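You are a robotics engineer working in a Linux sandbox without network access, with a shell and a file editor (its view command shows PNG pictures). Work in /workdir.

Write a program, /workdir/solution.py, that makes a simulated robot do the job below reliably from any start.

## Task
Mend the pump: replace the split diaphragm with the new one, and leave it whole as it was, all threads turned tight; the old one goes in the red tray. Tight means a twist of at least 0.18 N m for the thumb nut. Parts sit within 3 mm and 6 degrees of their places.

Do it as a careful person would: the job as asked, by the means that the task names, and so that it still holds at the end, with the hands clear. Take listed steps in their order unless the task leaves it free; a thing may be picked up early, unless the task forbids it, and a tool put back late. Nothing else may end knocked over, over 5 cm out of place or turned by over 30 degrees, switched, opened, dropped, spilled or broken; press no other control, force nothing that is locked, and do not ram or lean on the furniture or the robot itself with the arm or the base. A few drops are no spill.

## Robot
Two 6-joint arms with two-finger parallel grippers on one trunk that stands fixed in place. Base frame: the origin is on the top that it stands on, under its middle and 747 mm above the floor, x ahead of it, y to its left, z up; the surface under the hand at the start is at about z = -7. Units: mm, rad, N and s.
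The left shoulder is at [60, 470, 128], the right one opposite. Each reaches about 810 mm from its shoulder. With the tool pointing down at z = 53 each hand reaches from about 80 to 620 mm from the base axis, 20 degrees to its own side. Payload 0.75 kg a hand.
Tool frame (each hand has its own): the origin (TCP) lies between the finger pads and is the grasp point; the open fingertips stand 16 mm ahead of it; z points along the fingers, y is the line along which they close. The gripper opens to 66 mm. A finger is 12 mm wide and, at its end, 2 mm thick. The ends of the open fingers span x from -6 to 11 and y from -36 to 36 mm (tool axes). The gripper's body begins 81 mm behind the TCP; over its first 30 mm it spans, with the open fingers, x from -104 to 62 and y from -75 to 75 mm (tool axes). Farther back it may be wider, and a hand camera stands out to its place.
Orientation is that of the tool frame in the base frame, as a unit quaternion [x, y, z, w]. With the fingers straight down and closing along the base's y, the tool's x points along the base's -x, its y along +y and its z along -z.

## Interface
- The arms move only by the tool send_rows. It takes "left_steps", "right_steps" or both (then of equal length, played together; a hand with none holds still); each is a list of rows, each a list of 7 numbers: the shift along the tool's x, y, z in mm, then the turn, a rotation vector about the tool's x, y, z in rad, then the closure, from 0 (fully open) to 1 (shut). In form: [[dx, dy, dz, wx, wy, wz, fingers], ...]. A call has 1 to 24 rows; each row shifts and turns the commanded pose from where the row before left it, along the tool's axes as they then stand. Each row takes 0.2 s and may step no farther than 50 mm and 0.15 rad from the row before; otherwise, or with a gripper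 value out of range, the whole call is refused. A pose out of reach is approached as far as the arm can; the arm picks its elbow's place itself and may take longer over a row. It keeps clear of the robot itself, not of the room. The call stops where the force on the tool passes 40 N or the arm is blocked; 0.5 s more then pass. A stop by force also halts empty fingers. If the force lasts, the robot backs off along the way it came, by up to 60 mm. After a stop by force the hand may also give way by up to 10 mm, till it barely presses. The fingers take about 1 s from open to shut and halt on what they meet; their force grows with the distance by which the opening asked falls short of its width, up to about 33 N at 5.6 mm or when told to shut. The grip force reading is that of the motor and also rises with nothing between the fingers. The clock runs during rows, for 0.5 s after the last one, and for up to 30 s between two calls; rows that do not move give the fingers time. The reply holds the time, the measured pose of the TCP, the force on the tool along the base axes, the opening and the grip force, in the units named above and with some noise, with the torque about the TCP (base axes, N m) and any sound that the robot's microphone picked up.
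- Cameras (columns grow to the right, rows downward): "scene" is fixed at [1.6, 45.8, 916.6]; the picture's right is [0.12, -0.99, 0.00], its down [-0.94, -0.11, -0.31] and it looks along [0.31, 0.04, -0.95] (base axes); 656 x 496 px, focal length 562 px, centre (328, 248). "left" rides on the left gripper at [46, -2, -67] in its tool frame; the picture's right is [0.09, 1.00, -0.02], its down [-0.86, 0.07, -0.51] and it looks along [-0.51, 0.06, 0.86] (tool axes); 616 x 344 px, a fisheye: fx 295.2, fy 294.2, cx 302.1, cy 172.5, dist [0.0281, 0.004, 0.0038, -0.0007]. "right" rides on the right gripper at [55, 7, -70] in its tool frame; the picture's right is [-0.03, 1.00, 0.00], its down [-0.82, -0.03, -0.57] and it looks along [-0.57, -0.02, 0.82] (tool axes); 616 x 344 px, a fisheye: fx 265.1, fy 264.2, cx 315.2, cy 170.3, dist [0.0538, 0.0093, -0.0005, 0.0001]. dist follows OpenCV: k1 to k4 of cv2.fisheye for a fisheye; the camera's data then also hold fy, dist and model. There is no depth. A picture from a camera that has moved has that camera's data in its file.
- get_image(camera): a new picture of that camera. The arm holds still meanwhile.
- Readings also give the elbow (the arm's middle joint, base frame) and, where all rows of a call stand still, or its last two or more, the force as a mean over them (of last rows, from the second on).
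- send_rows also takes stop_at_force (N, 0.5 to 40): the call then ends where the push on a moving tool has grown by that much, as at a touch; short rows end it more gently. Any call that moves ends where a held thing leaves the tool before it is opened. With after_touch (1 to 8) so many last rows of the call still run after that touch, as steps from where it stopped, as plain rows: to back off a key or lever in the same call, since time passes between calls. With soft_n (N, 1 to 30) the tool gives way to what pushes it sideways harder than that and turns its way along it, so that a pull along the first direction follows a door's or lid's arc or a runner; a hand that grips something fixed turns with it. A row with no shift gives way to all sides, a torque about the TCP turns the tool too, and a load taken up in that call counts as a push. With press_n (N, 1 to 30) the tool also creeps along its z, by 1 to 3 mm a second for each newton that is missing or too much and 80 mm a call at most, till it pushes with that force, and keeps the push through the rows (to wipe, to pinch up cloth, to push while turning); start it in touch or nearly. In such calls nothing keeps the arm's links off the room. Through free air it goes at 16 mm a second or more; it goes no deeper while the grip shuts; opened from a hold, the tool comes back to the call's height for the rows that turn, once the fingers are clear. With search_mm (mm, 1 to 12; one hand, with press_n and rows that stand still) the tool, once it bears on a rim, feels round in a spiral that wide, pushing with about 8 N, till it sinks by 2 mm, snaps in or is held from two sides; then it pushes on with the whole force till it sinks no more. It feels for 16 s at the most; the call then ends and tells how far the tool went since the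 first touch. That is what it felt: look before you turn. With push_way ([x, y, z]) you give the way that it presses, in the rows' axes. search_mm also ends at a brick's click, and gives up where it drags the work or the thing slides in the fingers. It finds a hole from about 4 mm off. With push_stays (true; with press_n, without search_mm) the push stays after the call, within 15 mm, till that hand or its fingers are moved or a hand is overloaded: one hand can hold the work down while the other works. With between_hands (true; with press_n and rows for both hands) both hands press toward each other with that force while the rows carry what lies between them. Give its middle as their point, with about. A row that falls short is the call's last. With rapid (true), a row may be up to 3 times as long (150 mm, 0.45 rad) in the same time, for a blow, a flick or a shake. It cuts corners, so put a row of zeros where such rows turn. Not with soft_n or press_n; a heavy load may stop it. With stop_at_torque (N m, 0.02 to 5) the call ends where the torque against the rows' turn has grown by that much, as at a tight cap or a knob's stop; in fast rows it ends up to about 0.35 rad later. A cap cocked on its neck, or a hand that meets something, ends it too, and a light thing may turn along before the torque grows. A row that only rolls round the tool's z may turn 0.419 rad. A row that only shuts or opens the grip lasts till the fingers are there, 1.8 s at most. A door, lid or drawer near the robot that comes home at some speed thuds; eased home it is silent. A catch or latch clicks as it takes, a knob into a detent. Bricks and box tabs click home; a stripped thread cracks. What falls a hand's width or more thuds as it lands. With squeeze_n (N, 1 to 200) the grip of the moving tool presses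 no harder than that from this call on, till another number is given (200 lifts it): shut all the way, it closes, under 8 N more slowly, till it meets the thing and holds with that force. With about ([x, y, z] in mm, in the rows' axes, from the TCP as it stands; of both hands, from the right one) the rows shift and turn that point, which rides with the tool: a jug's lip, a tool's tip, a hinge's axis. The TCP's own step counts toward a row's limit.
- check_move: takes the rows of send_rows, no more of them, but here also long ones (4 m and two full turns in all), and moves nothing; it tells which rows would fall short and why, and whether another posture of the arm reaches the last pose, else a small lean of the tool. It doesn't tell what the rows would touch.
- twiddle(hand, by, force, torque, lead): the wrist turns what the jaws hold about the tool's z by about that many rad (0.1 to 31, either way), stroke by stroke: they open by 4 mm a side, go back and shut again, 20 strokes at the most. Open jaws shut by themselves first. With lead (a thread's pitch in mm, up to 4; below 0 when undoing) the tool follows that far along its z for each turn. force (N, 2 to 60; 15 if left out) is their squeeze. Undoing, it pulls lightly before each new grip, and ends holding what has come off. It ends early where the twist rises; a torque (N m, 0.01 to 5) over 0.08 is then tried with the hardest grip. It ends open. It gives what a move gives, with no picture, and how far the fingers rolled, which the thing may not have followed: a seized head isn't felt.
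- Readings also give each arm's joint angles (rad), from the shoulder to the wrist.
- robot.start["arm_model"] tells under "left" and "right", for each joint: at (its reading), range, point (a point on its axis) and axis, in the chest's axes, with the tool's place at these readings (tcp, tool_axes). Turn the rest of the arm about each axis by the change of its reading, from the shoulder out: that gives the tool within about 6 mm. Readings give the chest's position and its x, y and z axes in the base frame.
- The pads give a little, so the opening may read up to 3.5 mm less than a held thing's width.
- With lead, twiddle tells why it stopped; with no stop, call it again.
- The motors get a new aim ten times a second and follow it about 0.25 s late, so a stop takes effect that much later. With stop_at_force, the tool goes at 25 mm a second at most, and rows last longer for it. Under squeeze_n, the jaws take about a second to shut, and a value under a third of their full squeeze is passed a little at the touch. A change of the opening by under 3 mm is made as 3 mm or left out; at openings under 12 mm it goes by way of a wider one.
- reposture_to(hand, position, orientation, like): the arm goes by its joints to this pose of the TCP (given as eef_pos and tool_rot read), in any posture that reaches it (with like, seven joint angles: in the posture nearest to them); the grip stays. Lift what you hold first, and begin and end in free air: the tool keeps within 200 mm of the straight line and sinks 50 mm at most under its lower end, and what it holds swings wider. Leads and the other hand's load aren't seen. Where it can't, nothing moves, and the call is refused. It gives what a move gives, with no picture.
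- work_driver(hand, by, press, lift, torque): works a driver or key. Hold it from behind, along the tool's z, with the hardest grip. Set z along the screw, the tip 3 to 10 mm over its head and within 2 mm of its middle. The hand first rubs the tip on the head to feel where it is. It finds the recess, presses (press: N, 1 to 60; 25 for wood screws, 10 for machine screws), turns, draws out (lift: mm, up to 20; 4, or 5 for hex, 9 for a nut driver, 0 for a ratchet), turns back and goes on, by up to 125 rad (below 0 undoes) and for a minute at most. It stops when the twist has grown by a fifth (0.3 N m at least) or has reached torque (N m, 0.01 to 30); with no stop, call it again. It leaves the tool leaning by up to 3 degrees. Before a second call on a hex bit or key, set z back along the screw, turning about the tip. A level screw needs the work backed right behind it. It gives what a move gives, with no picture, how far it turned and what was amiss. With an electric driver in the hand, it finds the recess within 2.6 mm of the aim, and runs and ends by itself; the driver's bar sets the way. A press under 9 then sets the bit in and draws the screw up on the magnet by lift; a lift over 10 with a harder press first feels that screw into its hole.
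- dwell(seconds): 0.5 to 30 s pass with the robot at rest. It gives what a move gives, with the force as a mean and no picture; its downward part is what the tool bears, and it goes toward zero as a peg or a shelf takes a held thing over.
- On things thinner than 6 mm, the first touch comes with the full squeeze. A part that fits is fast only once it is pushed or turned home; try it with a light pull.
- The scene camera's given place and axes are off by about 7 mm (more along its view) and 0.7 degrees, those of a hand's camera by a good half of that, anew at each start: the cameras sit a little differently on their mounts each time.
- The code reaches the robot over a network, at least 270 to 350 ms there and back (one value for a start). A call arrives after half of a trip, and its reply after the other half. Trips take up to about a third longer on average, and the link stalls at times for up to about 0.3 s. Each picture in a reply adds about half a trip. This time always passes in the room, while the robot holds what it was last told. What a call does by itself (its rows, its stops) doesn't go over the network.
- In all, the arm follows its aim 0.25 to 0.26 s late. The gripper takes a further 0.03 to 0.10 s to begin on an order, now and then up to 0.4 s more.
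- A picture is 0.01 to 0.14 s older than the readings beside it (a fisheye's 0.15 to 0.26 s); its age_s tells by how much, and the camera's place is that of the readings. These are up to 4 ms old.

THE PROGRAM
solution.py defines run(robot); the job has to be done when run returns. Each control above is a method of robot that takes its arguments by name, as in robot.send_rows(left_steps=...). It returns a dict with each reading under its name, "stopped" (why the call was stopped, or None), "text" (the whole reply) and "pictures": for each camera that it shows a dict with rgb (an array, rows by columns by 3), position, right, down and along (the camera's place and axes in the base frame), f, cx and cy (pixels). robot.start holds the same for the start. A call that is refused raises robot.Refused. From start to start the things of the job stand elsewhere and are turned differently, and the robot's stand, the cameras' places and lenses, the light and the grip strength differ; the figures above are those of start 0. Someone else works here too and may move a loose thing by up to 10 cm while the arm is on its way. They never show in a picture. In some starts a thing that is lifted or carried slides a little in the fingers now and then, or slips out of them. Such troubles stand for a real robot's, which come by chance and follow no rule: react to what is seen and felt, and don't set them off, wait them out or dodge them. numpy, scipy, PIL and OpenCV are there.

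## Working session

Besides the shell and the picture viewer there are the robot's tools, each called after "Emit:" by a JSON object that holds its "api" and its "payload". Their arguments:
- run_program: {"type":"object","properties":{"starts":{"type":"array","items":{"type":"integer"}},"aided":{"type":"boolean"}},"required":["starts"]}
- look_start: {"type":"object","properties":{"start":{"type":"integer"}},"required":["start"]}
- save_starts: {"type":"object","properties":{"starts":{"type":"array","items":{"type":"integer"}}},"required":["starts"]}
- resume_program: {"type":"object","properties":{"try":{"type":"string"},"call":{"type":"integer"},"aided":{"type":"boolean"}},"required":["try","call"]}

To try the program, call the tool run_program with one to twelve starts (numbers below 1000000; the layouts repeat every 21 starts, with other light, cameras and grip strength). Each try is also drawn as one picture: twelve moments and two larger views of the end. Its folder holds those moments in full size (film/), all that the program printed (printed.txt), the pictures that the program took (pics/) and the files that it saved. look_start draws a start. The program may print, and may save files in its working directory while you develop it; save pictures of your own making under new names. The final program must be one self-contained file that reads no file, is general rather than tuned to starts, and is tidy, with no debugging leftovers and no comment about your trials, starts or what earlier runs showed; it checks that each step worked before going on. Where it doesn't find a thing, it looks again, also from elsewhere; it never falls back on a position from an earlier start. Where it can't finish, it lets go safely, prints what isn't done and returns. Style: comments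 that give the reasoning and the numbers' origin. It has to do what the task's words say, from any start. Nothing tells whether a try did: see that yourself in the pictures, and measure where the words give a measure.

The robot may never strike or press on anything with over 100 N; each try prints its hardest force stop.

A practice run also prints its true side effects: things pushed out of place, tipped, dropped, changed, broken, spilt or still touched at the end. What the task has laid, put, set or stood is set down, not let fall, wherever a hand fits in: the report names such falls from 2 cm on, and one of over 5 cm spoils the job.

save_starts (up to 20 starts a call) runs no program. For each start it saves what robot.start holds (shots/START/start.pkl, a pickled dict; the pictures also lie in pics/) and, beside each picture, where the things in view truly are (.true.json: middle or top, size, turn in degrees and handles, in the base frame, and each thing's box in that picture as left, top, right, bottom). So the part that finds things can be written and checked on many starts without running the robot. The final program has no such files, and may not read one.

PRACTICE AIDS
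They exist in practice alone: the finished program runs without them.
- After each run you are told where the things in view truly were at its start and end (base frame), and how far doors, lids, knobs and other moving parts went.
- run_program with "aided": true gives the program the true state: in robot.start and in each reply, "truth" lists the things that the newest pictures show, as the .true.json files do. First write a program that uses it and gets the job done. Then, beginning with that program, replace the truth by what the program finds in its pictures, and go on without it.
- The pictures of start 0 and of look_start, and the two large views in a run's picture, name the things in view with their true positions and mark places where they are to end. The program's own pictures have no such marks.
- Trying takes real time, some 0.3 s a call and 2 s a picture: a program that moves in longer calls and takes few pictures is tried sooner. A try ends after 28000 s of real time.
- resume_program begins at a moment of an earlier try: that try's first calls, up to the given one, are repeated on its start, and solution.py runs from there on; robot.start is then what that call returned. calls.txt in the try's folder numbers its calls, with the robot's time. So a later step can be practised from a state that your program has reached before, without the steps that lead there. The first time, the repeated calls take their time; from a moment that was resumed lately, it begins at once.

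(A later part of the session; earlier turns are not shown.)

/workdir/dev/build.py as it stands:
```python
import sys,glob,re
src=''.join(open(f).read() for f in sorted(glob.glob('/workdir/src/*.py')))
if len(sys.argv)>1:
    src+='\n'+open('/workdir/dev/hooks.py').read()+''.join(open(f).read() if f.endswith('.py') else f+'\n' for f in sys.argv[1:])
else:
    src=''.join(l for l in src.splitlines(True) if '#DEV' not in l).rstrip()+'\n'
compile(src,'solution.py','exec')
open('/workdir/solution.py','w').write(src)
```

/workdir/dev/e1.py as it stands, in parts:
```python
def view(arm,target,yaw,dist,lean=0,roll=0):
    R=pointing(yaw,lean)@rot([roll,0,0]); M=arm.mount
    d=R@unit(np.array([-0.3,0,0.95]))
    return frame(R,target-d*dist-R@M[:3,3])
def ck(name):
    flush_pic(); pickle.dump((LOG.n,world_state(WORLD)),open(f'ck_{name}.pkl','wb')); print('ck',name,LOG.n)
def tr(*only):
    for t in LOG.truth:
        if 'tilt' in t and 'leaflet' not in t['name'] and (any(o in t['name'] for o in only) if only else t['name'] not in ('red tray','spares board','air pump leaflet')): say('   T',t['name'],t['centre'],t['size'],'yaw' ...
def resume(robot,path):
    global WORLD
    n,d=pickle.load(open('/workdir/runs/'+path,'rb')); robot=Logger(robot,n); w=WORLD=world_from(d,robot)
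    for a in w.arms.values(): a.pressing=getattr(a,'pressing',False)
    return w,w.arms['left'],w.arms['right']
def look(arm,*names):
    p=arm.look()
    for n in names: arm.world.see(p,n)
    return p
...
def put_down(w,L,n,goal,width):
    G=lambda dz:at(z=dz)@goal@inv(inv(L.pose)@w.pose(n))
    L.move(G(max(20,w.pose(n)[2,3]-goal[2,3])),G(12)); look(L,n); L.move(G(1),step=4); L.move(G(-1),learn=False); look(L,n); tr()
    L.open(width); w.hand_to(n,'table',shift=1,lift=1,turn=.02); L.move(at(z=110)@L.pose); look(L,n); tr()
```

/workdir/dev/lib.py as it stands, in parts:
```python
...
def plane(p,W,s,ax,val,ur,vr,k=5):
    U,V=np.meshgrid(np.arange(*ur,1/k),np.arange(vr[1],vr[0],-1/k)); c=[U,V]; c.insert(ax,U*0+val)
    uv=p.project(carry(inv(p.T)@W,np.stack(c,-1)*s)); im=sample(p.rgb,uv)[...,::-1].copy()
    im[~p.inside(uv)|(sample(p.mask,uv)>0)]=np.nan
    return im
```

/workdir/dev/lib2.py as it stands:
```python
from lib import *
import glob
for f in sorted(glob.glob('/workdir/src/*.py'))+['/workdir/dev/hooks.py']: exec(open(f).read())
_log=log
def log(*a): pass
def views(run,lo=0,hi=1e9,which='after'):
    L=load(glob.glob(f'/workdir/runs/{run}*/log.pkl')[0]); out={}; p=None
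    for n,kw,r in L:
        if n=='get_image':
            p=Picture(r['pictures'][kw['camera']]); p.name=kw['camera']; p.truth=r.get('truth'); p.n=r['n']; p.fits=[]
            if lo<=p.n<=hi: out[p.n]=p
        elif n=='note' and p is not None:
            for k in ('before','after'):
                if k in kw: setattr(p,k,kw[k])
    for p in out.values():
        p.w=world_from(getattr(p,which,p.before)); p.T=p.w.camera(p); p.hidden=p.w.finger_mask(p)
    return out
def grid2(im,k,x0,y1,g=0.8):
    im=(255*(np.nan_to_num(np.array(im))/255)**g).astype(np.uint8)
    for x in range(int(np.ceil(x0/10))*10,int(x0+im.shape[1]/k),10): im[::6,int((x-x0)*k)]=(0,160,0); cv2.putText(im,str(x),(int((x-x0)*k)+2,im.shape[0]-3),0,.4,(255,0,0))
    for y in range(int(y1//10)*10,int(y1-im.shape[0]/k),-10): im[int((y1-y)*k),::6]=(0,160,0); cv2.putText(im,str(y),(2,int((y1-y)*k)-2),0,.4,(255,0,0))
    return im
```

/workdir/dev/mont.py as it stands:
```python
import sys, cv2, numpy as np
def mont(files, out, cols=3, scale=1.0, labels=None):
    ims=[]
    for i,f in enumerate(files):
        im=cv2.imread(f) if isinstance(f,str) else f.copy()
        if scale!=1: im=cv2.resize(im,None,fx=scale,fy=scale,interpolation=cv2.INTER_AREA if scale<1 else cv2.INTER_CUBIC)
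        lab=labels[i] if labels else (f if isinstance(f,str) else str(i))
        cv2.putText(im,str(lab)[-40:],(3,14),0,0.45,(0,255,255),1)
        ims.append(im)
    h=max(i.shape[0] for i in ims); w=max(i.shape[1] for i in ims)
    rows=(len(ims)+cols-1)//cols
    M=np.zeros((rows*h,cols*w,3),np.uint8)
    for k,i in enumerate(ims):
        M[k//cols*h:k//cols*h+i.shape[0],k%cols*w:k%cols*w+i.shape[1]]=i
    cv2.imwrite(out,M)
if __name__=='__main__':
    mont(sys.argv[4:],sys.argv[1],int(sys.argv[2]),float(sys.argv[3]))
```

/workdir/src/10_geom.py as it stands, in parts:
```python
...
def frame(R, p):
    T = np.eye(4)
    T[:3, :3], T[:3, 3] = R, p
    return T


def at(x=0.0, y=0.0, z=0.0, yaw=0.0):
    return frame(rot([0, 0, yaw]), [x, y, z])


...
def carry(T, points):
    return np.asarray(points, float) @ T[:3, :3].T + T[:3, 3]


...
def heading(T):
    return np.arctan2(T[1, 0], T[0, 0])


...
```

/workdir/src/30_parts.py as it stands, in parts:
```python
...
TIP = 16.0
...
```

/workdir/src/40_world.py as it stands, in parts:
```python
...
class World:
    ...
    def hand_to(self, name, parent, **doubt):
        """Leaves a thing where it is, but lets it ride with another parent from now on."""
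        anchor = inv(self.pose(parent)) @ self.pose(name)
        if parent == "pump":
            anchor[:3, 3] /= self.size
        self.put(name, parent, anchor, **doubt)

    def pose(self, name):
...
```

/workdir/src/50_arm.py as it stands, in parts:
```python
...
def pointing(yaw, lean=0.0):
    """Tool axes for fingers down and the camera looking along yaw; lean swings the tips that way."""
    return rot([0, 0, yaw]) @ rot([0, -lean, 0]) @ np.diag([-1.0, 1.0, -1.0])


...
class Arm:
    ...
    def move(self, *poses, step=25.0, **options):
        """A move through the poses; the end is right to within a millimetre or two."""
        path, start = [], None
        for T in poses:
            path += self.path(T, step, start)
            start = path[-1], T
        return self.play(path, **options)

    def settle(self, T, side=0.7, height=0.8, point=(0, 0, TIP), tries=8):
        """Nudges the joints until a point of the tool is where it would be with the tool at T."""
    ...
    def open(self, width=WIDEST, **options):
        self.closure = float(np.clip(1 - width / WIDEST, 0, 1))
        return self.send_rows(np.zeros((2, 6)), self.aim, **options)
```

```bash
cd /workdir && grep -v "miss\|# gap\|thumb nut\|pump cover\|new diaph" runs/016*/out.txt | cut -c1-200 | tail -n +9; ls runs/016*/ov
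```

```text
320 566.4s l send_rows {'left_steps': 5} [206.1 113.7 143.6] F [-1.5  1.6 -6. ] M [-0.2, -0.1, 0.02] w 15.6 33.1  
321 569.6s l send_rows {'left_steps': 12} [ 86.4 132.6  29.6] F [ 1.6 -2.   3. ] M [0.14, 0.08, -0.03] w 15.6 33.2  
322    see keeper 1.00 |u| 0.6 at [ 83.  127.4  11.2] yaw -40.0 tilt 1.1 in left [-0.1  0.1 19.4] s 1.039 | err [ 0.9  0.5 -3.8] tilt 1 yaw -112.0
323 572.3s l send_rows {'left_steps': 6} [ 85.1 132.5  15.8] F [-0.8 -3.5  3. ] M [0.15, 0.02, -0.07] w 15.6 33.1  
324 573.8s l send_rows {'left_steps': 3} [ 84.6 135.3  13.3] F [-0.2  2.8  1.4] M [-0.17, -0.04, 0.09] w 15.6 32.8  
325    see keeper 1.00 |u| 0.3 at [ 80.8 130.4  -5. ] yaw -39.7 tilt 0.3 in left [-0.2  0.1 19.4] s 1.039 | err [ 0.8  0.4 -3. ] tilt 0 yaw -112.0
325    T air pump [216.0, 66.0, 35.0] [179.0, 60.0, 74.0] yaw -74.0 tilt 0 [-2.0, 72.0]
325    T magnet arm [214.0, 71.0, 40.0] [90.0, 17.0, 15.0] yaw -76.0 tilt 0 [33.0, 48.0]
325    T arm keeper [80.0, 130.0, 5.0] [17.0, 17.0, 15.0] yaw -112.0 tilt 0 [-2.0, 13.0]
325    T split diaphragm [215.0, 69.0, 32.0] [30.0, 30.0, 23.0] yaw -74.0 tilt 0 [21.0, 44.0]
326 575.9s l send_rows {'left_steps': 2} [ 84.5 135.4  13.3] F [-0.2  0.9  1.9] M [0.11, 0.1, 0.0] w 34.3 0.1  
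327 578.2s l send_rows {'left_steps': 7} [ 83.3 137.4 121.4] F [-0.4  3.5 -4.6] M [-0.21, -0.07, 0.01] w 34.3 0.1  
328    see keeper 0.95 |u| 0.2 at [ 80.9 130.5  -5.1] yaw -39.8 tilt 0.3 in table [ 80.9 130.5  -0.7] s 1.039 | err [ 0.9  0.5 -3.1] tilt 0 yaw -112.0
328    T air pump [216.0, 66.0, 35.0] [179.0, 60.0, 74.0] yaw -74.0 tilt 0 [-2.0, 72.0]
328    T magnet arm [214.0, 71.0, 40.0] [90.0, 17.0, 15.0] yaw -76.0 tilt 0 [33.0, 48.0]
328    T arm keeper [80.0, 130.0, 5.0] [17.0, 17.0, 15.0] yaw -112.0 tilt 0 [-2.0, 13.0]
328    T split diaphragm [215.0, 69.0, 32.0] [30.0, 30.0, 23.0] yaw -74.0 tilt 0 [21.0, 44.0]
329 581.3s l send_rows {'left_steps': 2} [ 82.4 136.8 121.9] F [ 0.3 -1.5  1.4] M [0.19, -0.02, -0.02] w 65.9 0.0  
330 584.8s l send_rows {'left_steps': 13} [209.1  70.6  84.1] F [ 1.  -2.1  1.4] M [-0.08, 0.04, -0.02] w 65.9 0.0  
331    see pump 0.49 |u| 1.7 at [218.   60.9  -4.4] yaw -73.7 tilt 0.0 in table [218.   60.9   0. ] s 1.039 | err [ 0.2  0.9 -2.5] tilt 0 yaw -74.0
331    see lever 0.76 |u| 1.5 at [215.1  70.3  30.5] yaw -75.0 tilt 1.0 in pump [-9.8 -0.1 34.9] s 1.039 | err [ 0.8  0.5 -2.4] tilt 0 yaw -76.0
332 587.2s l send_rows {'left_steps': 4} [208.   71.1 132.9] F [ 0.8 -6.1 -2.2] M [0.22, -0.04, 0.09] w 65.9 0.0  
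333 592.9s l send_rows {'left_steps': 24} [192.2  77.7 121.7] F [ 2.6 -9.5 -0.2] M [0.02, -0.08, 0.0] w 65.9 0.1  
334 595.3s l send_rows {'left_steps': 8} [214.3  86.2  86.1] F [-1.4  1.9  0.5] M [-0.06, -0.15, 0.06] w 65.9 0.0  
335    see pump 0.66 |u| 1.6 at [218.   60.8  -4.5] yaw -73.8 tilt 0.0 in table [218.   60.8   0. ] s 1.039 | err [ 0.2  0.7 -2.6] tilt 0 yaw -74.0
335    see lever 0.69 |u| 2.6 at [214.9  70.2  30.8] yaw -75.5 tilt 0.4 in pump [-9.9 -0.3 35.2] s 1.039 | err [ 0.6  0.4 -2.1] tilt 0 yaw -76.0
336 597.9s l send_rows {'left_steps': 5} [213.5  87.1 133.6] F [ 0.2  1.  -3.7] M [-0.11, -0.04, 0.06] w 65.9 0.0  
337 602.6s l send_rows {'left_steps': 19} [211.8  59.8  81.7] F [-1.9  6.7 -0.5] M [-0.19, -0.05, -0.03] w 65.9 0.1  
338    see pump 0.75 |u| 1.3 at [217.9  60.7  -4.4] yaw -73.8 tilt 0.0 in table [217.9  60.7   0. ] s 1.039 | err [ 0.2  0.7 -2.5] tilt 0 yaw -74.0
338    see lever 0.79 |u| 0.4 at [214.9  70.1  30.7] yaw -75.5 tilt 0.4 in pump [-9.9 -0.3 35.2] s 1.039 | err [ 0.6  0.4 -2.1] tilt 0 yaw -76.0
339 605.2s l send_rows {'left_steps': 5} [211.3  59.9 131.2] F [ 0.6 -0.1 -2.9] M [-0.01, 0.07, -0.01] w 65.9 0.1  
340 606.9s l send_rows {'left_steps': 2} [210.8  59.7 131.2] F [ 0.8 -2.6 -2.5] M [0.18, 0.01, 0.04] w 33.9 0.0  
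341 608.3s l send_rows {'left_steps': 3} [215.6  65.4 109.2] F [ 0.7 -2.8  1.6] M [0.01, -0.1, -0.02] w 33.9 0.0  
342    see pump 0.73 |u| 0.9 at [217.9  60.6  -4.4] yaw -73.8 tilt 0.0 in table [217.9  60.6   0. ] s 1.039 | err [ 0.2  0.6 -2.5] tilt 0 yaw -74.0
342    see lever 0.83 |u| 0.7 at [214.8  70.1  30.8] yaw -75.6 tilt 0.4 in pump [-9.9 -0.3 35.2] s 1.039 | err [ 0.5  0.3 -2.1] tilt 0 yaw -76.0
343 610.6s l send_rows {'left_steps': 4} [216.4  68.   67.9] F [ 0.9 -1.1  2.1] M [-0.04, -0.05, 0.02] w 33.9 0.0  
344 612.1s l send_rows {'left_steps': 3} [215.6  68.   65.5] F [ 1.4 -2.7  1.3] M [0.16, 0.11, 0.02] w 33.9 0.1  
345 613.5s l send_rows {'left_steps': 3} [214.8  68.4  65.3] F [ 2.3 -7.8 -0.6] M [0.11, 0.11, -0.02] w 33.9 0.0  
346 615.0s l send_rows {'left_steps': 3} [215.7  67.5  66.4] F [ 2.2 -7.1 -0.9] M [-0.01, 0.09, 0.02] w 33.9 0.0  
347    see pump 0.77 |u| 0.9 at [217.9  60.6  -4.4] yaw -73.8 tilt 0.0 in table [217.9  60.6   0. ] s 1.040 | err [ 0.2  0.6 -2.5] tilt 0 yaw -74.0
347    see lever 0.84 |u| 0.9 at [214.8  70.   30.8] yaw -75.6 tilt 0.4 in pump [-9.9 -0.4 35.2] s 1.040 | err [ 0.5  0.3 -2.1] tilt 0 yaw -76.0
348 617.7s l send_rows {'left_steps': 6} [215.6  67.4  50. ] F [-0.3  0.   1.1] M [-0.21, -0.04, 0.02] w 33.9 0.1  
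349 619.1s l send_rows {'left_steps': 3} [214.8  69.8  47.4] F [ 1.2 -2.5  2.1] M [0.14, 0.07, 0.03] w 33.9 0.1  
350 620.6s l send_rows {'left_steps': 3} [216.5  67.4  48.4] F [ 1.9 -5.2 -1.9] M [-0.13, -0.04, 0.03] w 33.9 0.1  
351 622.0s l send_rows {'left_steps': 3} [215.6  67.2  48.4] F [ 2.4 -9.2 -1.6] M [-0.15, -0.16, 0.0] w 33.9 0.0  
352 623.5s l send_rows {'left_steps': 3} [214.6  70.1  48.3] F [-0.1 -1.2 -2.5] M [-0.23, -0.01, 0.03] w 33.9 0.1  
353 625.0s l send_rows {'left_steps': 3} [215.   69.5  48.5] F [ 0.4 -0.1 -1.3] M [0.15, 0.12, -0.03] w 33.9 0.1  
354 626.5s l send_rows {'left_steps': 3} [215.8  67.2  48.5] F [ 2.9 -5.1 -0.9] M [0.17, 0.09, 0.02] w 33.9 0.1  
355 628.0s l send_rows {'left_steps': 3} [215.4  68.4  48.4] F [ 0.6 -0.4 -2.5] M [-0.2, -0.04, 0.01] w 33.9 0.2  
356    see pump 0.76 |u| 1.1 at [218.   60.6  -4.5] yaw -73.9 tilt 0.0 in table [218.   60.6   0. ] s 1.040 | err [ 0.2  0.6 -2.5] tilt 0 yaw -74.0
356    see lever 0.66 |u| 1.0 at [214.8  70.1  30.8] yaw -75.7 tilt 0.4 in pump [-9.9 -0.4 35.2] s 1.040 | err [ 0.5  0.3 -2.1] tilt 0 yaw -76.0
357 630.2s l send_rows {'left_steps': 2} [215.5  68.4  48.4] F [ 1.9 -5.2  0.4] M [0.07, 0.07, 0.02] w 16.0 32.6  
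358    see lever 0.70 |u| 1.0 at [215.3  70.6  31. ] yaw -74.2 tilt 1.1 in left [ 1.8  0.1 17.7] s 1.040 | err [ 1.1  0.9 -1.9] tilt 1 yaw -74.0
358    T air pump [216.0, 67.0, 35.0] [179.0, 60.0, 74.0] yaw -74.0 tilt 0 [-2.0, 72.0]
358    T magnet arm [214.0, 71.0, 40.0] [90.0, 17.0, 15.0] yaw -74.0 tilt 1 [33.0, 48.0]
358    T arm keeper [80.0, 130.0, 5.0] [17.0, 17.0, 15.0] yaw -112.0 tilt 0 [-2.0, 13.0]
358    T split diaphragm [215.0, 69.0, 32.0] [30.0, 30.0, 23.0] yaw -74.0 tilt 0 [21.0, 44.0]
359 632.3s l send_rows {'left_steps': 3} [216.   68.4  50.4] F [ 0.8 -2.  -3. ] M [0.03, 0.05, 0.04] w 16.0 33.5  
360    see lever 0.68 |u| 0.5 at [215.7  70.3  32.8] yaw -74.6 tilt 1.0 in left [ 1.8  0.1 17.7] s 1.040 | err [ 0.4 -0.5 -2.1] tilt 0 yaw -74.0
360    T air pump [216.0, 67.0, 35.0] [179.0, 60.0, 74.0] yaw -74.0 tilt 0 [-2.0, 72.0]
360    T magnet arm [215.0, 72.0, 42.0] [90.0, 17.0, 15.0] yaw -74.0 tilt 0 [35.0, 50.0]
361 634.5s l send_rows {'left_steps': 4} [216.1  69.   55.5] F [-0.6  0.4 -4.2] M [-0.14, 0.03, 0.02] w 16.0 32.9  
362    see lever 0.81 |u| 0.2 at [215.8  70.6  37.6] yaw -74.7 tilt 1.0 in left [ 1.8  0.1 17.7] s 1.040 | err [ 0.6 -0.2 -2.2] tilt 0 yaw -74.0
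362    T air pump [216.0, 67.0, 35.0] [179.0, 60.0, 74.0] yaw -74.0 tilt 0 [-2.0, 72.0]
362    T magnet arm [215.0, 72.0, 47.0] [90.0, 17.0, 15.0] yaw -74.0 tilt 0 [40.0, 55.0]
363 637.1s l send_rows {'left_steps': 6} [216.   68.3  64.7] F [-0.6 -0.8 -4. ] M [-0.03, -0.09, 0.0] w 16.0 33.1  
364    see lever 0.79 |u| 0.3 at [215.3  70.1  46.9] yaw -74.9 tilt 1.0 in left [ 1.7  0.1 17.8] s 1.040 | err [ 0.1  0.3 -2. ] tilt 1 yaw -75.0
364    T air pump [216.0, 67.0, 35.0] [179.0, 60.0, 74.0] yaw -74.0 tilt 0 [-2.0, 72.0]
364    T magnet arm [215.0, 71.0, 56.0] [90.0, 17.0, 15.0] yaw -75.0 tilt 1 [49.0, 64.0]
365 640.2s l send_rows {'left_steps': 8} [216.4  68.1  80.1] F [ 0.3 -0.6 -4.2] M [-0.1, 0.0, 0.03] w 16.0 32.8  
366    see lever 0.80 |u| 0.3 at [216.1  69.8  62.2] yaw -74.9 tilt 0.9 in left [ 1.7  0.1 17.8] s 1.040 | err [ 0.9  0.  -2.7] tilt 0 yaw -75.0
366    T air pump [216.0, 67.0, 35.0] [179.0, 60.0, 74.0] yaw -74.0 tilt 0 [-2.0, 72.0]
366    T magnet arm [215.0, 71.0, 72.0] [90.0, 17.0, 15.0] yaw -75.0 tilt 0 [64.0, 79.0]
0317.jpg
0319.jpg
0322.jpg
0325.jpg
0328.jpg
0331.jpg
0335.jpg
0338.jpg
0342.jpg
0347.jpg
0356.jpg
0358.jpg
0360.jpg
0362.jpg
0364.jpg
0366.jpg
```

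```bash
cd /workdir && cat > dev/e2.py <<'E'
def run(robot):
    w,L,R=resume(robot,'016_start17/ck_up.pkl'); s=w.size
    L.move(at(z=40)@L.pose)
    put_down(w,L,'lever',at(230,175,w.table,heading(w.pose('lever'))+1.3),34)
    yaw=heading(w.pose('pump')); mid=carry(w.pose('pump'),[-20,0,35])
    L.open()
    for dy,dist,lean,roll in ((1.5,130,.6,0),(-1.5,130,.6,0),(0,130,.0,0)):
        L.move(at(z=40)@view(L,mid,yaw+dy,dist,0,roll),view(L,mid,yaw+dy,dist,lean,roll)); look(L,'pump','old'); L.move(at(z=50)@L.pose)
    L.open(46); ck('bare')
    n='old'; P=w.pose(n); G=lambda dz:frame(pointing(yaw),carry(P,[0,0,2+dz]))@at(-2,0,-TIP)
    L.move(G(60)); look(L,'pump',n); L.move(G(18)); look(L,'pump',n); P=w.pose(n); L.move(G(0),step=5); L.settle(G(0),side=1); look(L,'pump',n); L.open(0); ck('old')
    w.hand_to(n,'left',shift=1,lift=1,tilt=.03,turn=.03); look(L,n); tr()
    for dz in (3,6,10,16): L.move(G(dz),step=3); look(L,n); tr('split','air pump')
    ck('up')
E
python3 dev/build.py dev/e1.py dev/e2.py
```

```text
(no output)
```

Emit:
{"api": "resume_program", "payload": {"try": "016_start17", "call": 366, "aided": true}}

```text
start 17: the program ran to its end; ended at 707 s after 40 calls; force stops 0; side effects: ap worn is still touched; picture: runs/017_start17/film.png
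truly, at the start (base frame, mm): air pump middle [215.0, 65.0, 35.0], turned -72.0 degrees; pump cover middle [217.0, 59.0, 36.0], turned -72.0 degrees; new diaphragm middle [313.0, 370.0, 9.0], turned -102.0 degrees; thumb nut middle [195.0, 127.0, 68.0], turned -72.0 degrees; thumb nut middle [239.0, -8.0, 69.0], turned -131.0 degrees; scrap top [356.0, -136.0, 1.0], turned -80.0 degrees; red tray middle [356.0, -136.0, 8.0], turned -80.0 degrees; spares board middle [251.0, 265.0, 2.0], turned -19.0 degrees; air pump leaflet middle [548.0, 44.0, 130.0], turned -96.0 degrees; teal t-shirt middle [432.0, -432.0, 33.0], its own corners (two of the hem, then the upper outer ends) [[459.0, -491.0, -1.0], [410.0, -443.0, -1.0], [439.0, -326.0, -1.0], [470.0, -407.0, -1.0]], the middle of its top edge [453.0, -416.0, 74.0], 17% lying open
truly, at the end (base frame, mm): air pump middle [216.0, 67.0, 50.0], turned -75.0 degrees; magnet arm middle [227.0, 175.0, 5.0], turned 0.0 degrees; pump cover middle [344.0, 120.0, 23.0], turned -73.0 degrees; new diaphragm middle [313.0, 370.0, 9.0], turned -102.0 degrees; arm keeper middle [80.0, 130.0, 5.0], turned -112.0 degrees; thumb nut middle [130.0, 199.0, 4.0], turned -178.0 degrees; thumb nut middle [130.0, 259.0, 4.0], turned -66.0 degrees; split diaphragm middle [215.0, 71.0, 47.0], turned -75.0 degrees; scrap top [356.0, -136.0, 1.0], turned -80.0 degrees; red tray middle [356.0, -136.0, 8.0], turned -80.0 degrees; spares board middle [251.0, 265.0, 2.0], turned -19.0 degrees; air pump leaflet middle [548.0, 44.0, 130.0], turned -96.0 degrees; teal t-shirt middle [432.0, -432.0, 33.0], its own corners (two of the hem, then the upper outer ends) [[459.0, -491.0, -1.0], [410.0, -443.0, -1.0], [439.0, -326.0, -1.0], [470.0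, -407.0, -1.0]], the middle of its top edge [453.0, -416.0, 74.0], 17% lying open
ck bare 387
ck old 397
ck up 406
```

```bash
cd /workdir && grep -v "miss\|# gap\|thumb nut\|pump cover\|new diaph\|T arm k" runs/017*/out.txt | cut -c1-200 ; ls runs/017*/ov
```

```text
367 642.5s l send_rows {'left_steps': 4} [216.1  69.2 119.1] F [-1.   2.1 -5.3] M [-0.17, 0.02, -0.03] w 16.0 33.0  
368 646.6s l send_rows {'left_steps': 16} [233.9 172.4  28. ] F [ 1.2 -3.   2.5] M [0.13, 0.0, -0.04] w 16.0 32.8  
369    see lever 0.73 |u| 0.5 at [232.5 172.7   9.9] yaw -0.1 tilt 0.6 in left [ 1.7  0.1 17.8] s 1.040 | err [ 1.2 -0.2 -2. ] tilt 1 yaw 0.0
370 649.2s l send_rows {'left_steps': 6} [231.6 173.9  15.1] F [0.6 1.1 1.6] M [-0.04, -0.06, -0.01] w 16.0 33.0  
371 650.8s l send_rows {'left_steps': 3} [231.2 174.6  13.7] F [-0.8  2.4  1.5] M [-0.11, -0.11, -0.01] w 16.0 32.9  
372    see lever 0.52 |u| 0.4 at [229.9 174.9  -3.8] yaw -0.5 tilt 0.1 in left [ 1.7  0.1 17.8] s 1.040 | err [ 1.6 -0.1 -1.7] tilt 0 yaw 0.0
372    T air pump [216.0, 67.0, 35.0] [179.0, 60.0, 74.0] yaw -74.0 tilt 0 [-2.0, 72.0]
372    T magnet arm [227.0, 175.0, 5.0] [90.0, 17.0, 15.0] yaw 0.0 tilt 0 [-2.0, 13.0]
372    T split diaphragm [215.0, 70.0, 32.0] [30.0, 30.0, 23.0] yaw -74.0 tilt 0 [21.0, 44.0]
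373 653.2s l send_rows {'left_steps': 2} [231.2 174.6  13.7] F [-0.2  1.   2.6] M [0.08, 0.01, -0.01] w 33.9 0.0  
374 655.5s l send_rows {'left_steps': 7} [228.8 175.8 121. ] F [-2.   2.7 -6. ] M [-0.14, -0.17, 0.0] w 33.9 0.1  
375    see lever 0.84 |u| 0.4 at [229.6 174.6  -4.4] yaw -0.2 tilt 0.2 in table [229.6 174.6   0.1] s 1.040 | err [ 1.3 -0.4 -2.2] tilt 0 yaw 0.0
375    T air pump [216.0, 67.0, 35.0] [179.0, 60.0, 74.0] yaw -74.0 tilt 0 [-2.0, 72.0]
375    T magnet arm [227.0, 175.0, 5.0] [90.0, 17.0, 15.0] yaw 0.0 tilt 0 [-2.0, 12.0]
375    T split diaphragm [215.0, 70.0, 32.0] [30.0, 30.0, 23.0] yaw -74.0 tilt 0 [21.0, 44.0]
376 658.1s l send_rows {'left_steps': 2} [228.9 176.  121.1] F [0.  0.1 1.5] M [0.16, 0.01, 0.0] w 65.9 0.0  
377 661.2s l send_rows {'left_steps': 11} [204.4  69.1  83.4] F [ 0.8 -4.5  2.5] M [0.15, 0.06, 0.12] w 65.9 0.0  
378    see pump 0.40 |u| 1.3 at [218.   60.7  -4.4] yaw -73.8 tilt 0.0 in table [218.   60.7   0. ] s 1.040 | err [ 0.2 -0.3 -2.5] tilt 0 yaw -74.0
378    see old 0.71 |u| 0.1 at [215.4  69.7  18.4] yaw -73.8 tilt 0.0 in pump [-9.4  0.  22.9] s 1.040 | err [ 0.4 -0.3 -2.1] tilt 0 yaw -74.0
379 663.7s l send_rows {'left_steps': 5} [203.1  70.6 134. ] F [ 0.3  4.3 -4.8] M [-0.14, -0.04, -0.11] w 65.9 0.0  
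380 669.5s l send_rows {'left_steps': 24} [193.8  76.8 123.1] F [  3.6 -12.    2. ] M [0.17, 0.01, 0.07] w 65.9 0.0  
381 672.3s l send_rows {'left_steps': 10} [222.9  86.9  86. ] F [-2.5  1.4  0.4] M [-0.07, -0.24, 0.06] w 65.9 0.1  
382    see pump 0.69 |u| 1.5 at [218.   60.7  -4.5] yaw -73.9 tilt 0.0 in table [218.   60.7   0. ] s 1.040 | err [ 0.3 -0.3 -2.6] tilt 0 yaw -74.0
382    see old 0.79 |u| 0.5 at [215.4  69.7  18.4] yaw -73.9 tilt 0.0 in pump [-9.4 -0.  22.9] s 1.040 | err [ 0.4 -0.3 -2.2] tilt 0 yaw -74.0
383 674.7s l send_rows {'left_steps': 5} [222.2  87.8 134.7] F [ 0.2  0.6 -3.8] M [0.05, 0.11, -0.01] w 65.9 0.0  
384 679.7s l send_rows {'left_steps': 20} [212.3  59.2  80.7] F [ 1.9 -5.4  2.2] M [0.15, 0.12, -0.01] w 65.9 0.1  
385    see pump 0.68 |u| 1.4 at [218.   60.7  -4.5] yaw -73.9 tilt 0.0 in table [218.   60.7   0. ] s 1.040 | err [ 0.3 -0.3 -2.6] tilt 0 yaw -74.0
385    see old 0.89 |u| 0.4 at [215.4  69.7  18.4] yaw -73.9 tilt 0.0 in pump [-9.4 -0.  22.9] s 1.040 | err [ 0.4 -0.3 -2.2] tilt 0 yaw -74.0
386 682.2s l send_rows {'left_steps': 5} [212.4  61.  129.2] F [-0.9  4.4 -5.2] M [-0.12, 0.02, -0.02] w 65.9 0.1  
387 683.7s l send_rows {'left_steps': 2} [212.6  61.1 129.2] F [ 0.5  4.4 -4.9] M [-0.03, 0.03, -0.04] w 46.0 0.0  
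388 685.4s l send_rows {'left_steps': 4} [214.8  66.2  98. ] F [-1.2 -0.1  2.5] M [0.04, -0.07, -0.02] w 46.0 0.1  
389    see pump 0.61 |u| 0.9 at [218.1  60.7  -4.5] yaw -73.9 tilt 0.0 in table [218.1  60.7   0. ] s 1.040 | err [ 0.3 -0.3 -2.6] tilt 0 yaw -74.0
389    see old 0.85 |u| 0.5 at [215.5  69.7  18.4] yaw -73.9 tilt 0.0 in pump [-9.4  0.  22.9] s 1.040 | err [ 0.5 -0.3 -2.2] tilt 0 yaw -74.0
390 687.7s l send_rows {'left_steps': 4} [215.7  66.3  55.7] F [-1.1  2.7  0.5] M [-0.18, -0.05, 0.0] w 46.0 0.0  
391    see pump 0.64 |u| 1.1 at [218.1  60.7  -4.5] yaw -73.9 tilt 0.0 in table [218.1  60.7   0. ] s 1.040 | err [ 0.3 -0.3 -2.6] tilt 0 yaw -74.0
391    see old 0.72 |u| 0.2 at [215.5  69.7  18.4] yaw -73.9 tilt 0.0 in pump [-9.4  0.  22.9] s 1.040 | err [ 0.5 -0.3 -2.2] tilt 0 yaw -74.0
392 690.3s l send_rows {'left_steps': 6} [216.3  66.8  35.5] F [ 2.4 -6.3  2.5] M [0.17, 0.11, 0.03] w 46.0 0.0  
393 691.9s l send_rows {'left_steps': 3} [215.9  69.1  35.7] F [ 3.5 -9.3 -1.9] M [0.18, 0.12, 0.04] w 46.0 0.1  
394 693.3s l send_rows {'left_steps': 3} [217.1  67.3  35.6] F [ 3.7 -9.1 -1.2] M [0.17, 0.11, 0.02] w 46.0 0.0  
395 694.8s l send_rows {'left_steps': 3} [216.2  68.1  36.6] F [  3.9 -10.5  -1.2] M [0.05, 0.11, 0.01] w 46.0 0.0  
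396    see pump 0.65 |u| 1.2 at [218.1  60.7  -4.5] yaw -73.9 tilt 0.0 in table [218.1  60.7   0. ] s 1.040 | err [ 0.4 -0.3 -2.6] tilt 0 yaw -74.0
396    see old 0.61 |u| 0.4 at [215.5  69.7  18.4] yaw -73.9 tilt 0.0 in pump [-9.4  0.  22.9] s 1.040 | err [ 0.5 -0.3 -2.2] tilt 0 yaw -74.0
397 697.0s l send_rows {'left_steps': 2} [216.2  68.1  36.6] F [ 4.1 -9.8 -0.7] M [0.07, 0.11, -0.01] w 29.2 32.5  
398    see old 0.70 |u| 0.6 at [215.7  70.1  18.2] yaw -74.0 tilt 0.8 in left [ 1.7  0.1 18.4] s 1.040 | err [ 0.5  0.2 -2.4] tilt 0 yaw -74.0
398    T air pump [216.0, 67.0, 35.0] [179.0, 60.0, 74.0] yaw -74.0 tilt 0 [-2.0, 72.0]
398    T magnet arm [227.0, 175.0, 5.0] [90.0, 17.0, 15.0] yaw 0.0 tilt 0 [-2.0, 12.0]
398    T split diaphragm [215.0, 70.0, 32.0] [30.0, 30.0, 23.0] yaw -74.0 tilt 0 [21.0, 44.0]
399 699.1s l send_rows {'left_steps': 3} [215.9  69.4  36.8] F [ 0.2  2.1 -5.3] M [-0.22, -0.06, 0.02] w 29.2 33.8  
400    see old 0.45 |u| 0.3 at [215.5  71.4  18.3] yaw -74.0 tilt 0.6 in left [ 1.7  0.1 18.4] s 1.040 | err [ 0.4  0.4 -2.3] tilt 0 yaw -74.0
400    T air pump [216.0, 68.0, 35.0] [179.0, 60.0, 74.0] yaw -74.0 tilt 0 [-2.0, 72.0]
400    T split diaphragm [215.0, 71.0, 32.0] [30.0, 30.0, 23.0] yaw -74.0 tilt 0 [21.0, 44.0]
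401 701.3s l send_rows {'left_steps': 4} [214.8  69.4  39.4] F [-2.8  4.3 -8.2] M [-0.12, -0.13, 0.0] w 29.2 32.6  
402    see old 0.74 |u| 0.2 at [214.4  71.5  21. ] yaw -74.2 tilt 0.6 in left [ 1.7  0.1 18.4] s 1.040 | err [ 0.3  0.5 -2.5] tilt 1 yaw -74.0
402    T air pump [215.0, 68.0, 38.0] [179.0, 60.0, 74.0] yaw -74.0 tilt 1 [0.0, 76.0]
402    T split diaphragm [214.0, 71.0, 35.0] [30.0, 30.0, 23.0] yaw -74.0 tilt 1 [23.0, 47.0]
403 703.8s l send_rows {'left_steps': 5} [216.1  67.9  45.5] F [-0.8 -1.8 -8. ] M [0.3, 0.03, -0.03] w 29.2 33.3  
404    see old 0.88 |u| 0.1 at [216.   70.   26.8] yaw -74.3 tilt 0.8 in left [ 1.7  0.1 18.4] s 1.040 | err [ 0.9  0.1 -2.7] tilt 1 yaw -74.0
404    T air pump [216.0, 67.0, 44.0] [179.0, 60.0, 74.0] yaw -74.0 tilt 1 [5.0, 82.0]
404    T split diaphragm [215.0, 70.0, 41.0] [30.0, 30.0, 23.0] yaw -74.0 tilt 1 [29.0, 53.0]
405 706.2s l send_rows {'left_steps': 5} [216.4  68.8  51. ] F [ 0.8 -5.4 -6.7] M [0.28, 0.04, -0.04] w 29.2 33.6  
406    see old 0.82 |u| 0.2 at [215.9  70.6  33. ] yaw -73.9 tilt 0.9 in left [ 1.8  0.1 18.4] s 1.040 | err [ 0.8 -0.3 -2.6] tilt 1 yaw -74.0
406    T air pump [216.0, 67.0, 50.0] [179.0, 60.0, 74.0] yaw -75.0 tilt 1 [11.0, 89.0]
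406    T split diaphragm [215.0, 71.0, 47.0] [30.0, 30.0, 23.0] yaw -74.0 tilt 1 [35.0, 59.0]
0369.jpg
0372.jpg
0375.jpg
0378.jpg
0382.jpg
0385.jpg
0389.jpg
0391.jpg
0396.jpg
0398.jpg
0400.jpg
0402.jpg
0404.jpg
0406.jpg
```

```bash
cd /workdir && python3 dev/mont.py view/a.png 2 0.8 runs/017_start17/ov/0378.jpg runs/017_start17/ov/0382.jpg runs/017_start17/ov/0385.jpg runs/017_start17/ov/0398.jpg
```

```text
(no output)
```

View /workdir/view/a.png

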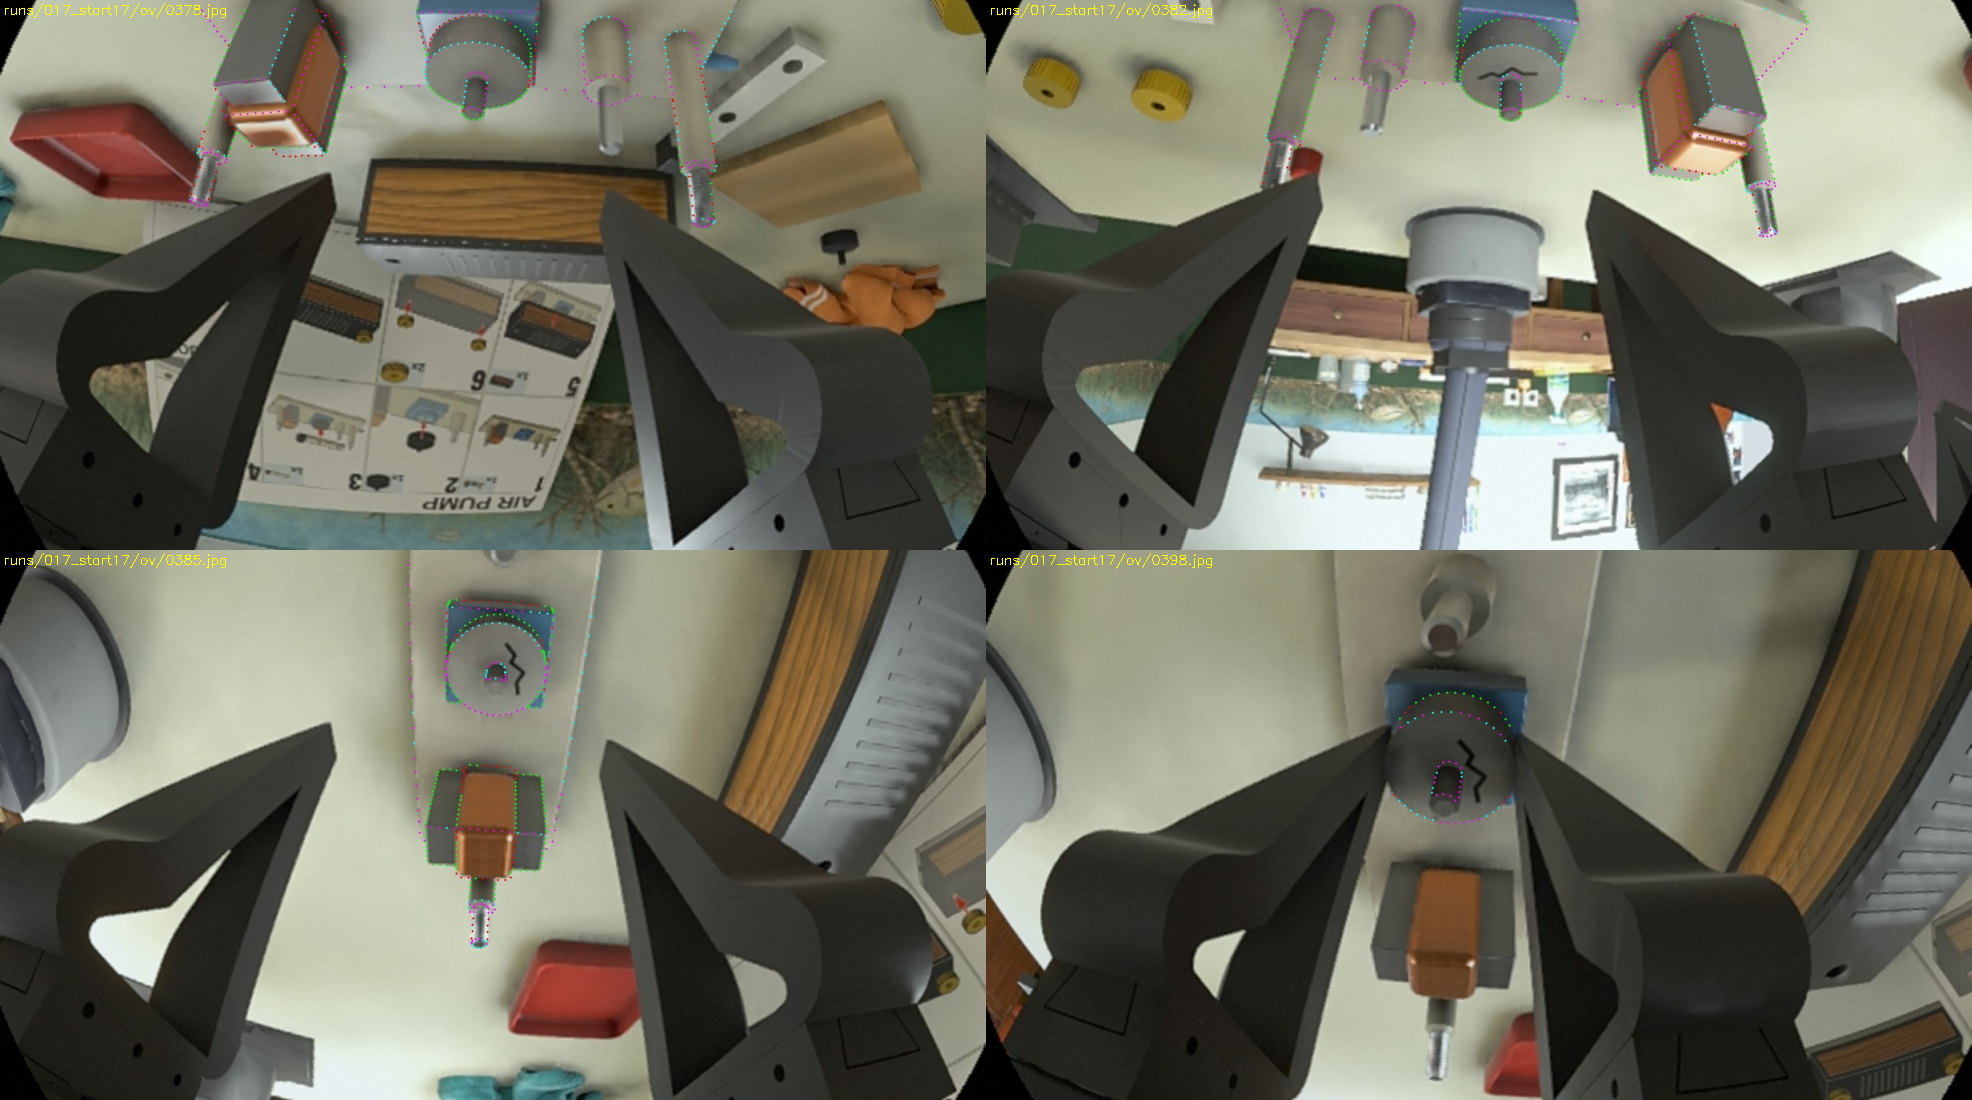

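```bash
cd /workdir && sed -n 40,100p dev/lib.py; cat dev/an8.py
```

```text
        cv2.fillPoly(m,[np.round(p.project(carry(inv(C),c))).astype(np.int32)],1)
    m=cv2.dilate(m,np.ones((9,9),np.uint8)); p.mask=m
    return lambda uv,X: sample(m,uv[None])[0]>0
def fitcam(p,things,T,sig,hidden,rounds=3):
    for it in range(rounds):
        scene=[(s,inv(T)@W,k) for s,W,k in things]
        es=[visible_edges(p,scene,i,hidden) for i in range(len(scene))]
        X=np.vstack([carry(W,e['point']*k) for e,(s,W,k) in zip(es,things)])
        ed={k:np.concatenate([e[k] for e in es]) for k in es[0]}
        fl=np.stack([(p.project(carry(inv(T@from_six(0.01*d)),X))-ed['uv'])*100 for d in np.diag(sig)],-1)
        u,C,mis,sup=align(p,ed,fl); T=T@from_six(u*sig); C=C*np.outer(sig,sig); sig=sig*0.4
    ed['uv']=ed['uv']+fl@u; ed['sup']=sup; ed['mis']=mis
    return T,C,ed
def draw(p,ed,k=2,gamma=0.7):
    im=cv2.resize((255*(p.rgb[...,::-1]/255)**gamma).astype(np.uint8),None,fx=k,fy=k,interpolation=cv2.INTER_CUBIC)
    if getattr(p,'mask',None) is not None: cv2.drawContours(im,cv2.findContours(cv2.resize(p.mask,None,fx=k,fy=k),0,1)[0],-1,(255,0,0),1)
    for a,s,kn in zip(ed['uv'],ed['sup'],ed['known']): cv2.circle(im,tuple(np.round((a+.5)*k-.5).astype(int)),1,((0,255,0) if kn else (255,255,0)) if s>0.3 else (0,0,255) if kn else (255,0,255),-1)
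    return im
from scipy.spatial import cKDTree
def geofit(views,build,g,gs,iters=3,verbose=True):
    """views: pictures with .T (camera pose), .hidden ; build(g,p)-> things"""
    keys=list(gs); g=dict(g); g0=dict(g)
    for it in range(iters):
        H=np.diag([1/gs[k]**2 for k in keys]); b=H@np.array([g0[k]-g[k] for k in keys]); n=len(keys); sup=[]
        for p in views:
            th=build(g,p)
            p.T,p.C,ed=fitcam(p,th,p.T,np.r_[[2.5]*3,[0.015]*3],p.hidden,1); p.ed=ed; Ti=inv(p.T)
            def allpts(th): return [s.outline(carry(inv(W),p.T[:3,3])/k)[0] for s,W,k in th]
            base=allpts(th); idx=[cKDTree(a).query(ed['point'][ed['thing']==i])[1] for i,a in enumerate(base)]
            def world(th,pts): return np.vstack([carry(W,a[i]*k) for a,i,(s,W,k) in zip(pts,idx,th)])
            X=world(th,base); uv=p.project(carry(Ti,X)); cols=[]
            for k in keys:
                for e in (1e-4,-1e-4,0):
                    t2=build(dict(g,**{k:g[k]+e}),p); a=allpts(t2)
                    if all(len(x)==len(y) for x,y in zip(a,base)): break
                cols.append(((p.project(carry(Ti,world(t2,a)))-uv)*ed['normal']).sum(1)/(e or 1))
            for d in np.diag([5,5,5,.05,.05,.05]): cols.append(((p.project(carry(inv(p.T@from_six(0.01*d)),X))-uv)*100*ed['normal']).sum(1))
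            off,w,br=find_edges(p,ed,uv,3,0.8); w=np.sqrt(w/(1+(off/1.2)**2)**2*np.where(ed['known'],1,.5)); sup.append(np.mean(w**2))
            A=np.c_[np.array(cols).T,0.3*br]*w[:,None]; HH=A.T@A; bb=A.T@(off*w); HH[n:,n:]+=np.eye(7); Ci=np.linalg.inv(HH[n:,n:])
            H+=HH[:n,:n]-HH[:n,n:]@Ci@HH[n:,:n]; b+=bb[:n]-HH[:n,n:]@Ci@bb[n:]
        d=np.linalg.solve(H,b)
        for k,x in zip(keys,d): g[k]+=x*1.3
        if verbose: print(round(np.mean(sup),3),{k:round(float(g[k]),3 if gs[k]<0.2 else 2) for k in keys} if it in(iters-1,) else '')
    return g
def grid(im,k,x0,y1):
    im=(255*(np.array(im)/255)**.6).astype(np.uint8)
    for x in range(int(np.ceil(x0/10))*10,int(x0+im.shape[1]/k),10): im[::4,int((x-x0)*k)]=(0,255,0); cv2.putText(im,str(x),(int((x-x0)*k)+2,im.shape[0]-3),0,.4,(0,255,255))
    for y in range(int(y1//10)*10,int(y1-im.shape[0]/k),-10): im[int((y1-y)*k),::4]=(0,255,0); cv2.putText(im,str(y),(2,int((y1-y)*k)-2),0,.4,(0,255,255))
    return im
def plane(p,W,s,ax,val,ur,vr,k=5):
    U,V=np.meshgrid(np.arange(*ur,1/k),np.arange(vr[1],vr[0],-1/k)); c=[U,V]; c.insert(ax,U*0+val)
    uv=p.project(carry(inv(p.T)@W,np.stack(c,-1)*s)); im=sample(p.rgb,uv)[...,::-1].copy()
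    im[~p.inside(uv)|(sample(p.mask,uv)>0)]=np.nan
    return im
from lib import *
import pickle
from scipy.optimize import minimize
DS=[]
for D in pickle.load(open('/workdir/dev/kin.pkl','rb')):
    K=Kin(D['st'],D['h']); rows=[]; qp=None
    M0=np.mean([inv(v['tool'])@v['read'] for v in D['V']],0)
    for v in D['V']:
        dirn=np.tanh((v['q']-qp)/0.01) if qp is not None else np.zeros(6); qp=v['q']
        if v['sup']<0.55: continue
        T0=v['read']@inv(M0)@v['M']; y=to_six(inv(T0)@v['T'])
        p,R,J=K.fk(v['q'],True)
        grav=-(J[2]+np.cross(J[3:].T,R@[0,0,-100])[:,2])/400
        Jc=np.vstack([T0[:3,:3].T@(J[:3]+np.cross(J[3:].T,T0[:3,3]-p).T),T0[:3,:3].T@J[3:]])
        A=np.c_[Jc,np.eye(6),np.vstack([T0[:3,:3].T,np.zeros((3,3))]),Jc*grav,Jc*dirn]
        rows.append((y,A,Jc,v['C']))
    DS.append(rows)
def prior(t): return np.r_[[.015]*3,[.04]*3,[t[0]]*3,[t[1]*.001]*3,[t[2]]*3,[t[3]*.001]*6,[t[4]*.001]*6]
def nll(t,show=False):
    t=np.exp(t); tot=0
    for rows in DS:
        H=np.diag(1/prior(t)**2); tot+=np.log(prior(t)).sum(); b=0; c=0
        for y,A,J,C in rows:
            S=C*t[11]**2+(J*(t[5:11]*.001)**2)@J.T; Si=np.linalg.inv(S); H=H+A.T@Si@A; b=b+A.T@Si@y; c+=y@Si@y; tot+=.5*np.linalg.slogdet(S)[1]
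        x=np.linalg.solve(H,b); tot+=.5*(c-b@x)+.5*np.linalg.slogdet(H)[1]
        if show:
            print('off',x[:6]*1000,'mount',x[6:9],x[9:12]*1000,'base',x[12:15],'\n   grav',x[15:21]*1000,'dir',x[21:]*1000)
            r=np.array([y-A@x for y,A,J,C in rows]); print('   res at 170mm',(r[:,:3]+np.cross(r[:,3:],[0,-45,165])).std(0),np.degrees(r[:,3:].std(0)))
    return tot
r=minimize(nll,np.log([.5,3,1,3,1,2,2,2,2,2,2,1]),method='L-BFGS-B'); print(np.exp(r.x)); nll(r.x,True)
```

```bash
cd /workdir/dev && cat > an11.py <<'E'
from lib2 import *
V=views('017'); V2=views('016')
ims=[]
for p in (V[378],V[382],V2[331],V2[335]):
    ims.append(grid2(plane(p,p.w.pose('pump'),p.w.size,1,0,(-100,85),(-2,76),5),5,-100,76))
mont(ims,'/workdir/view/a.png',2)
E
python3 an11.py
```

```text
(no output)
```

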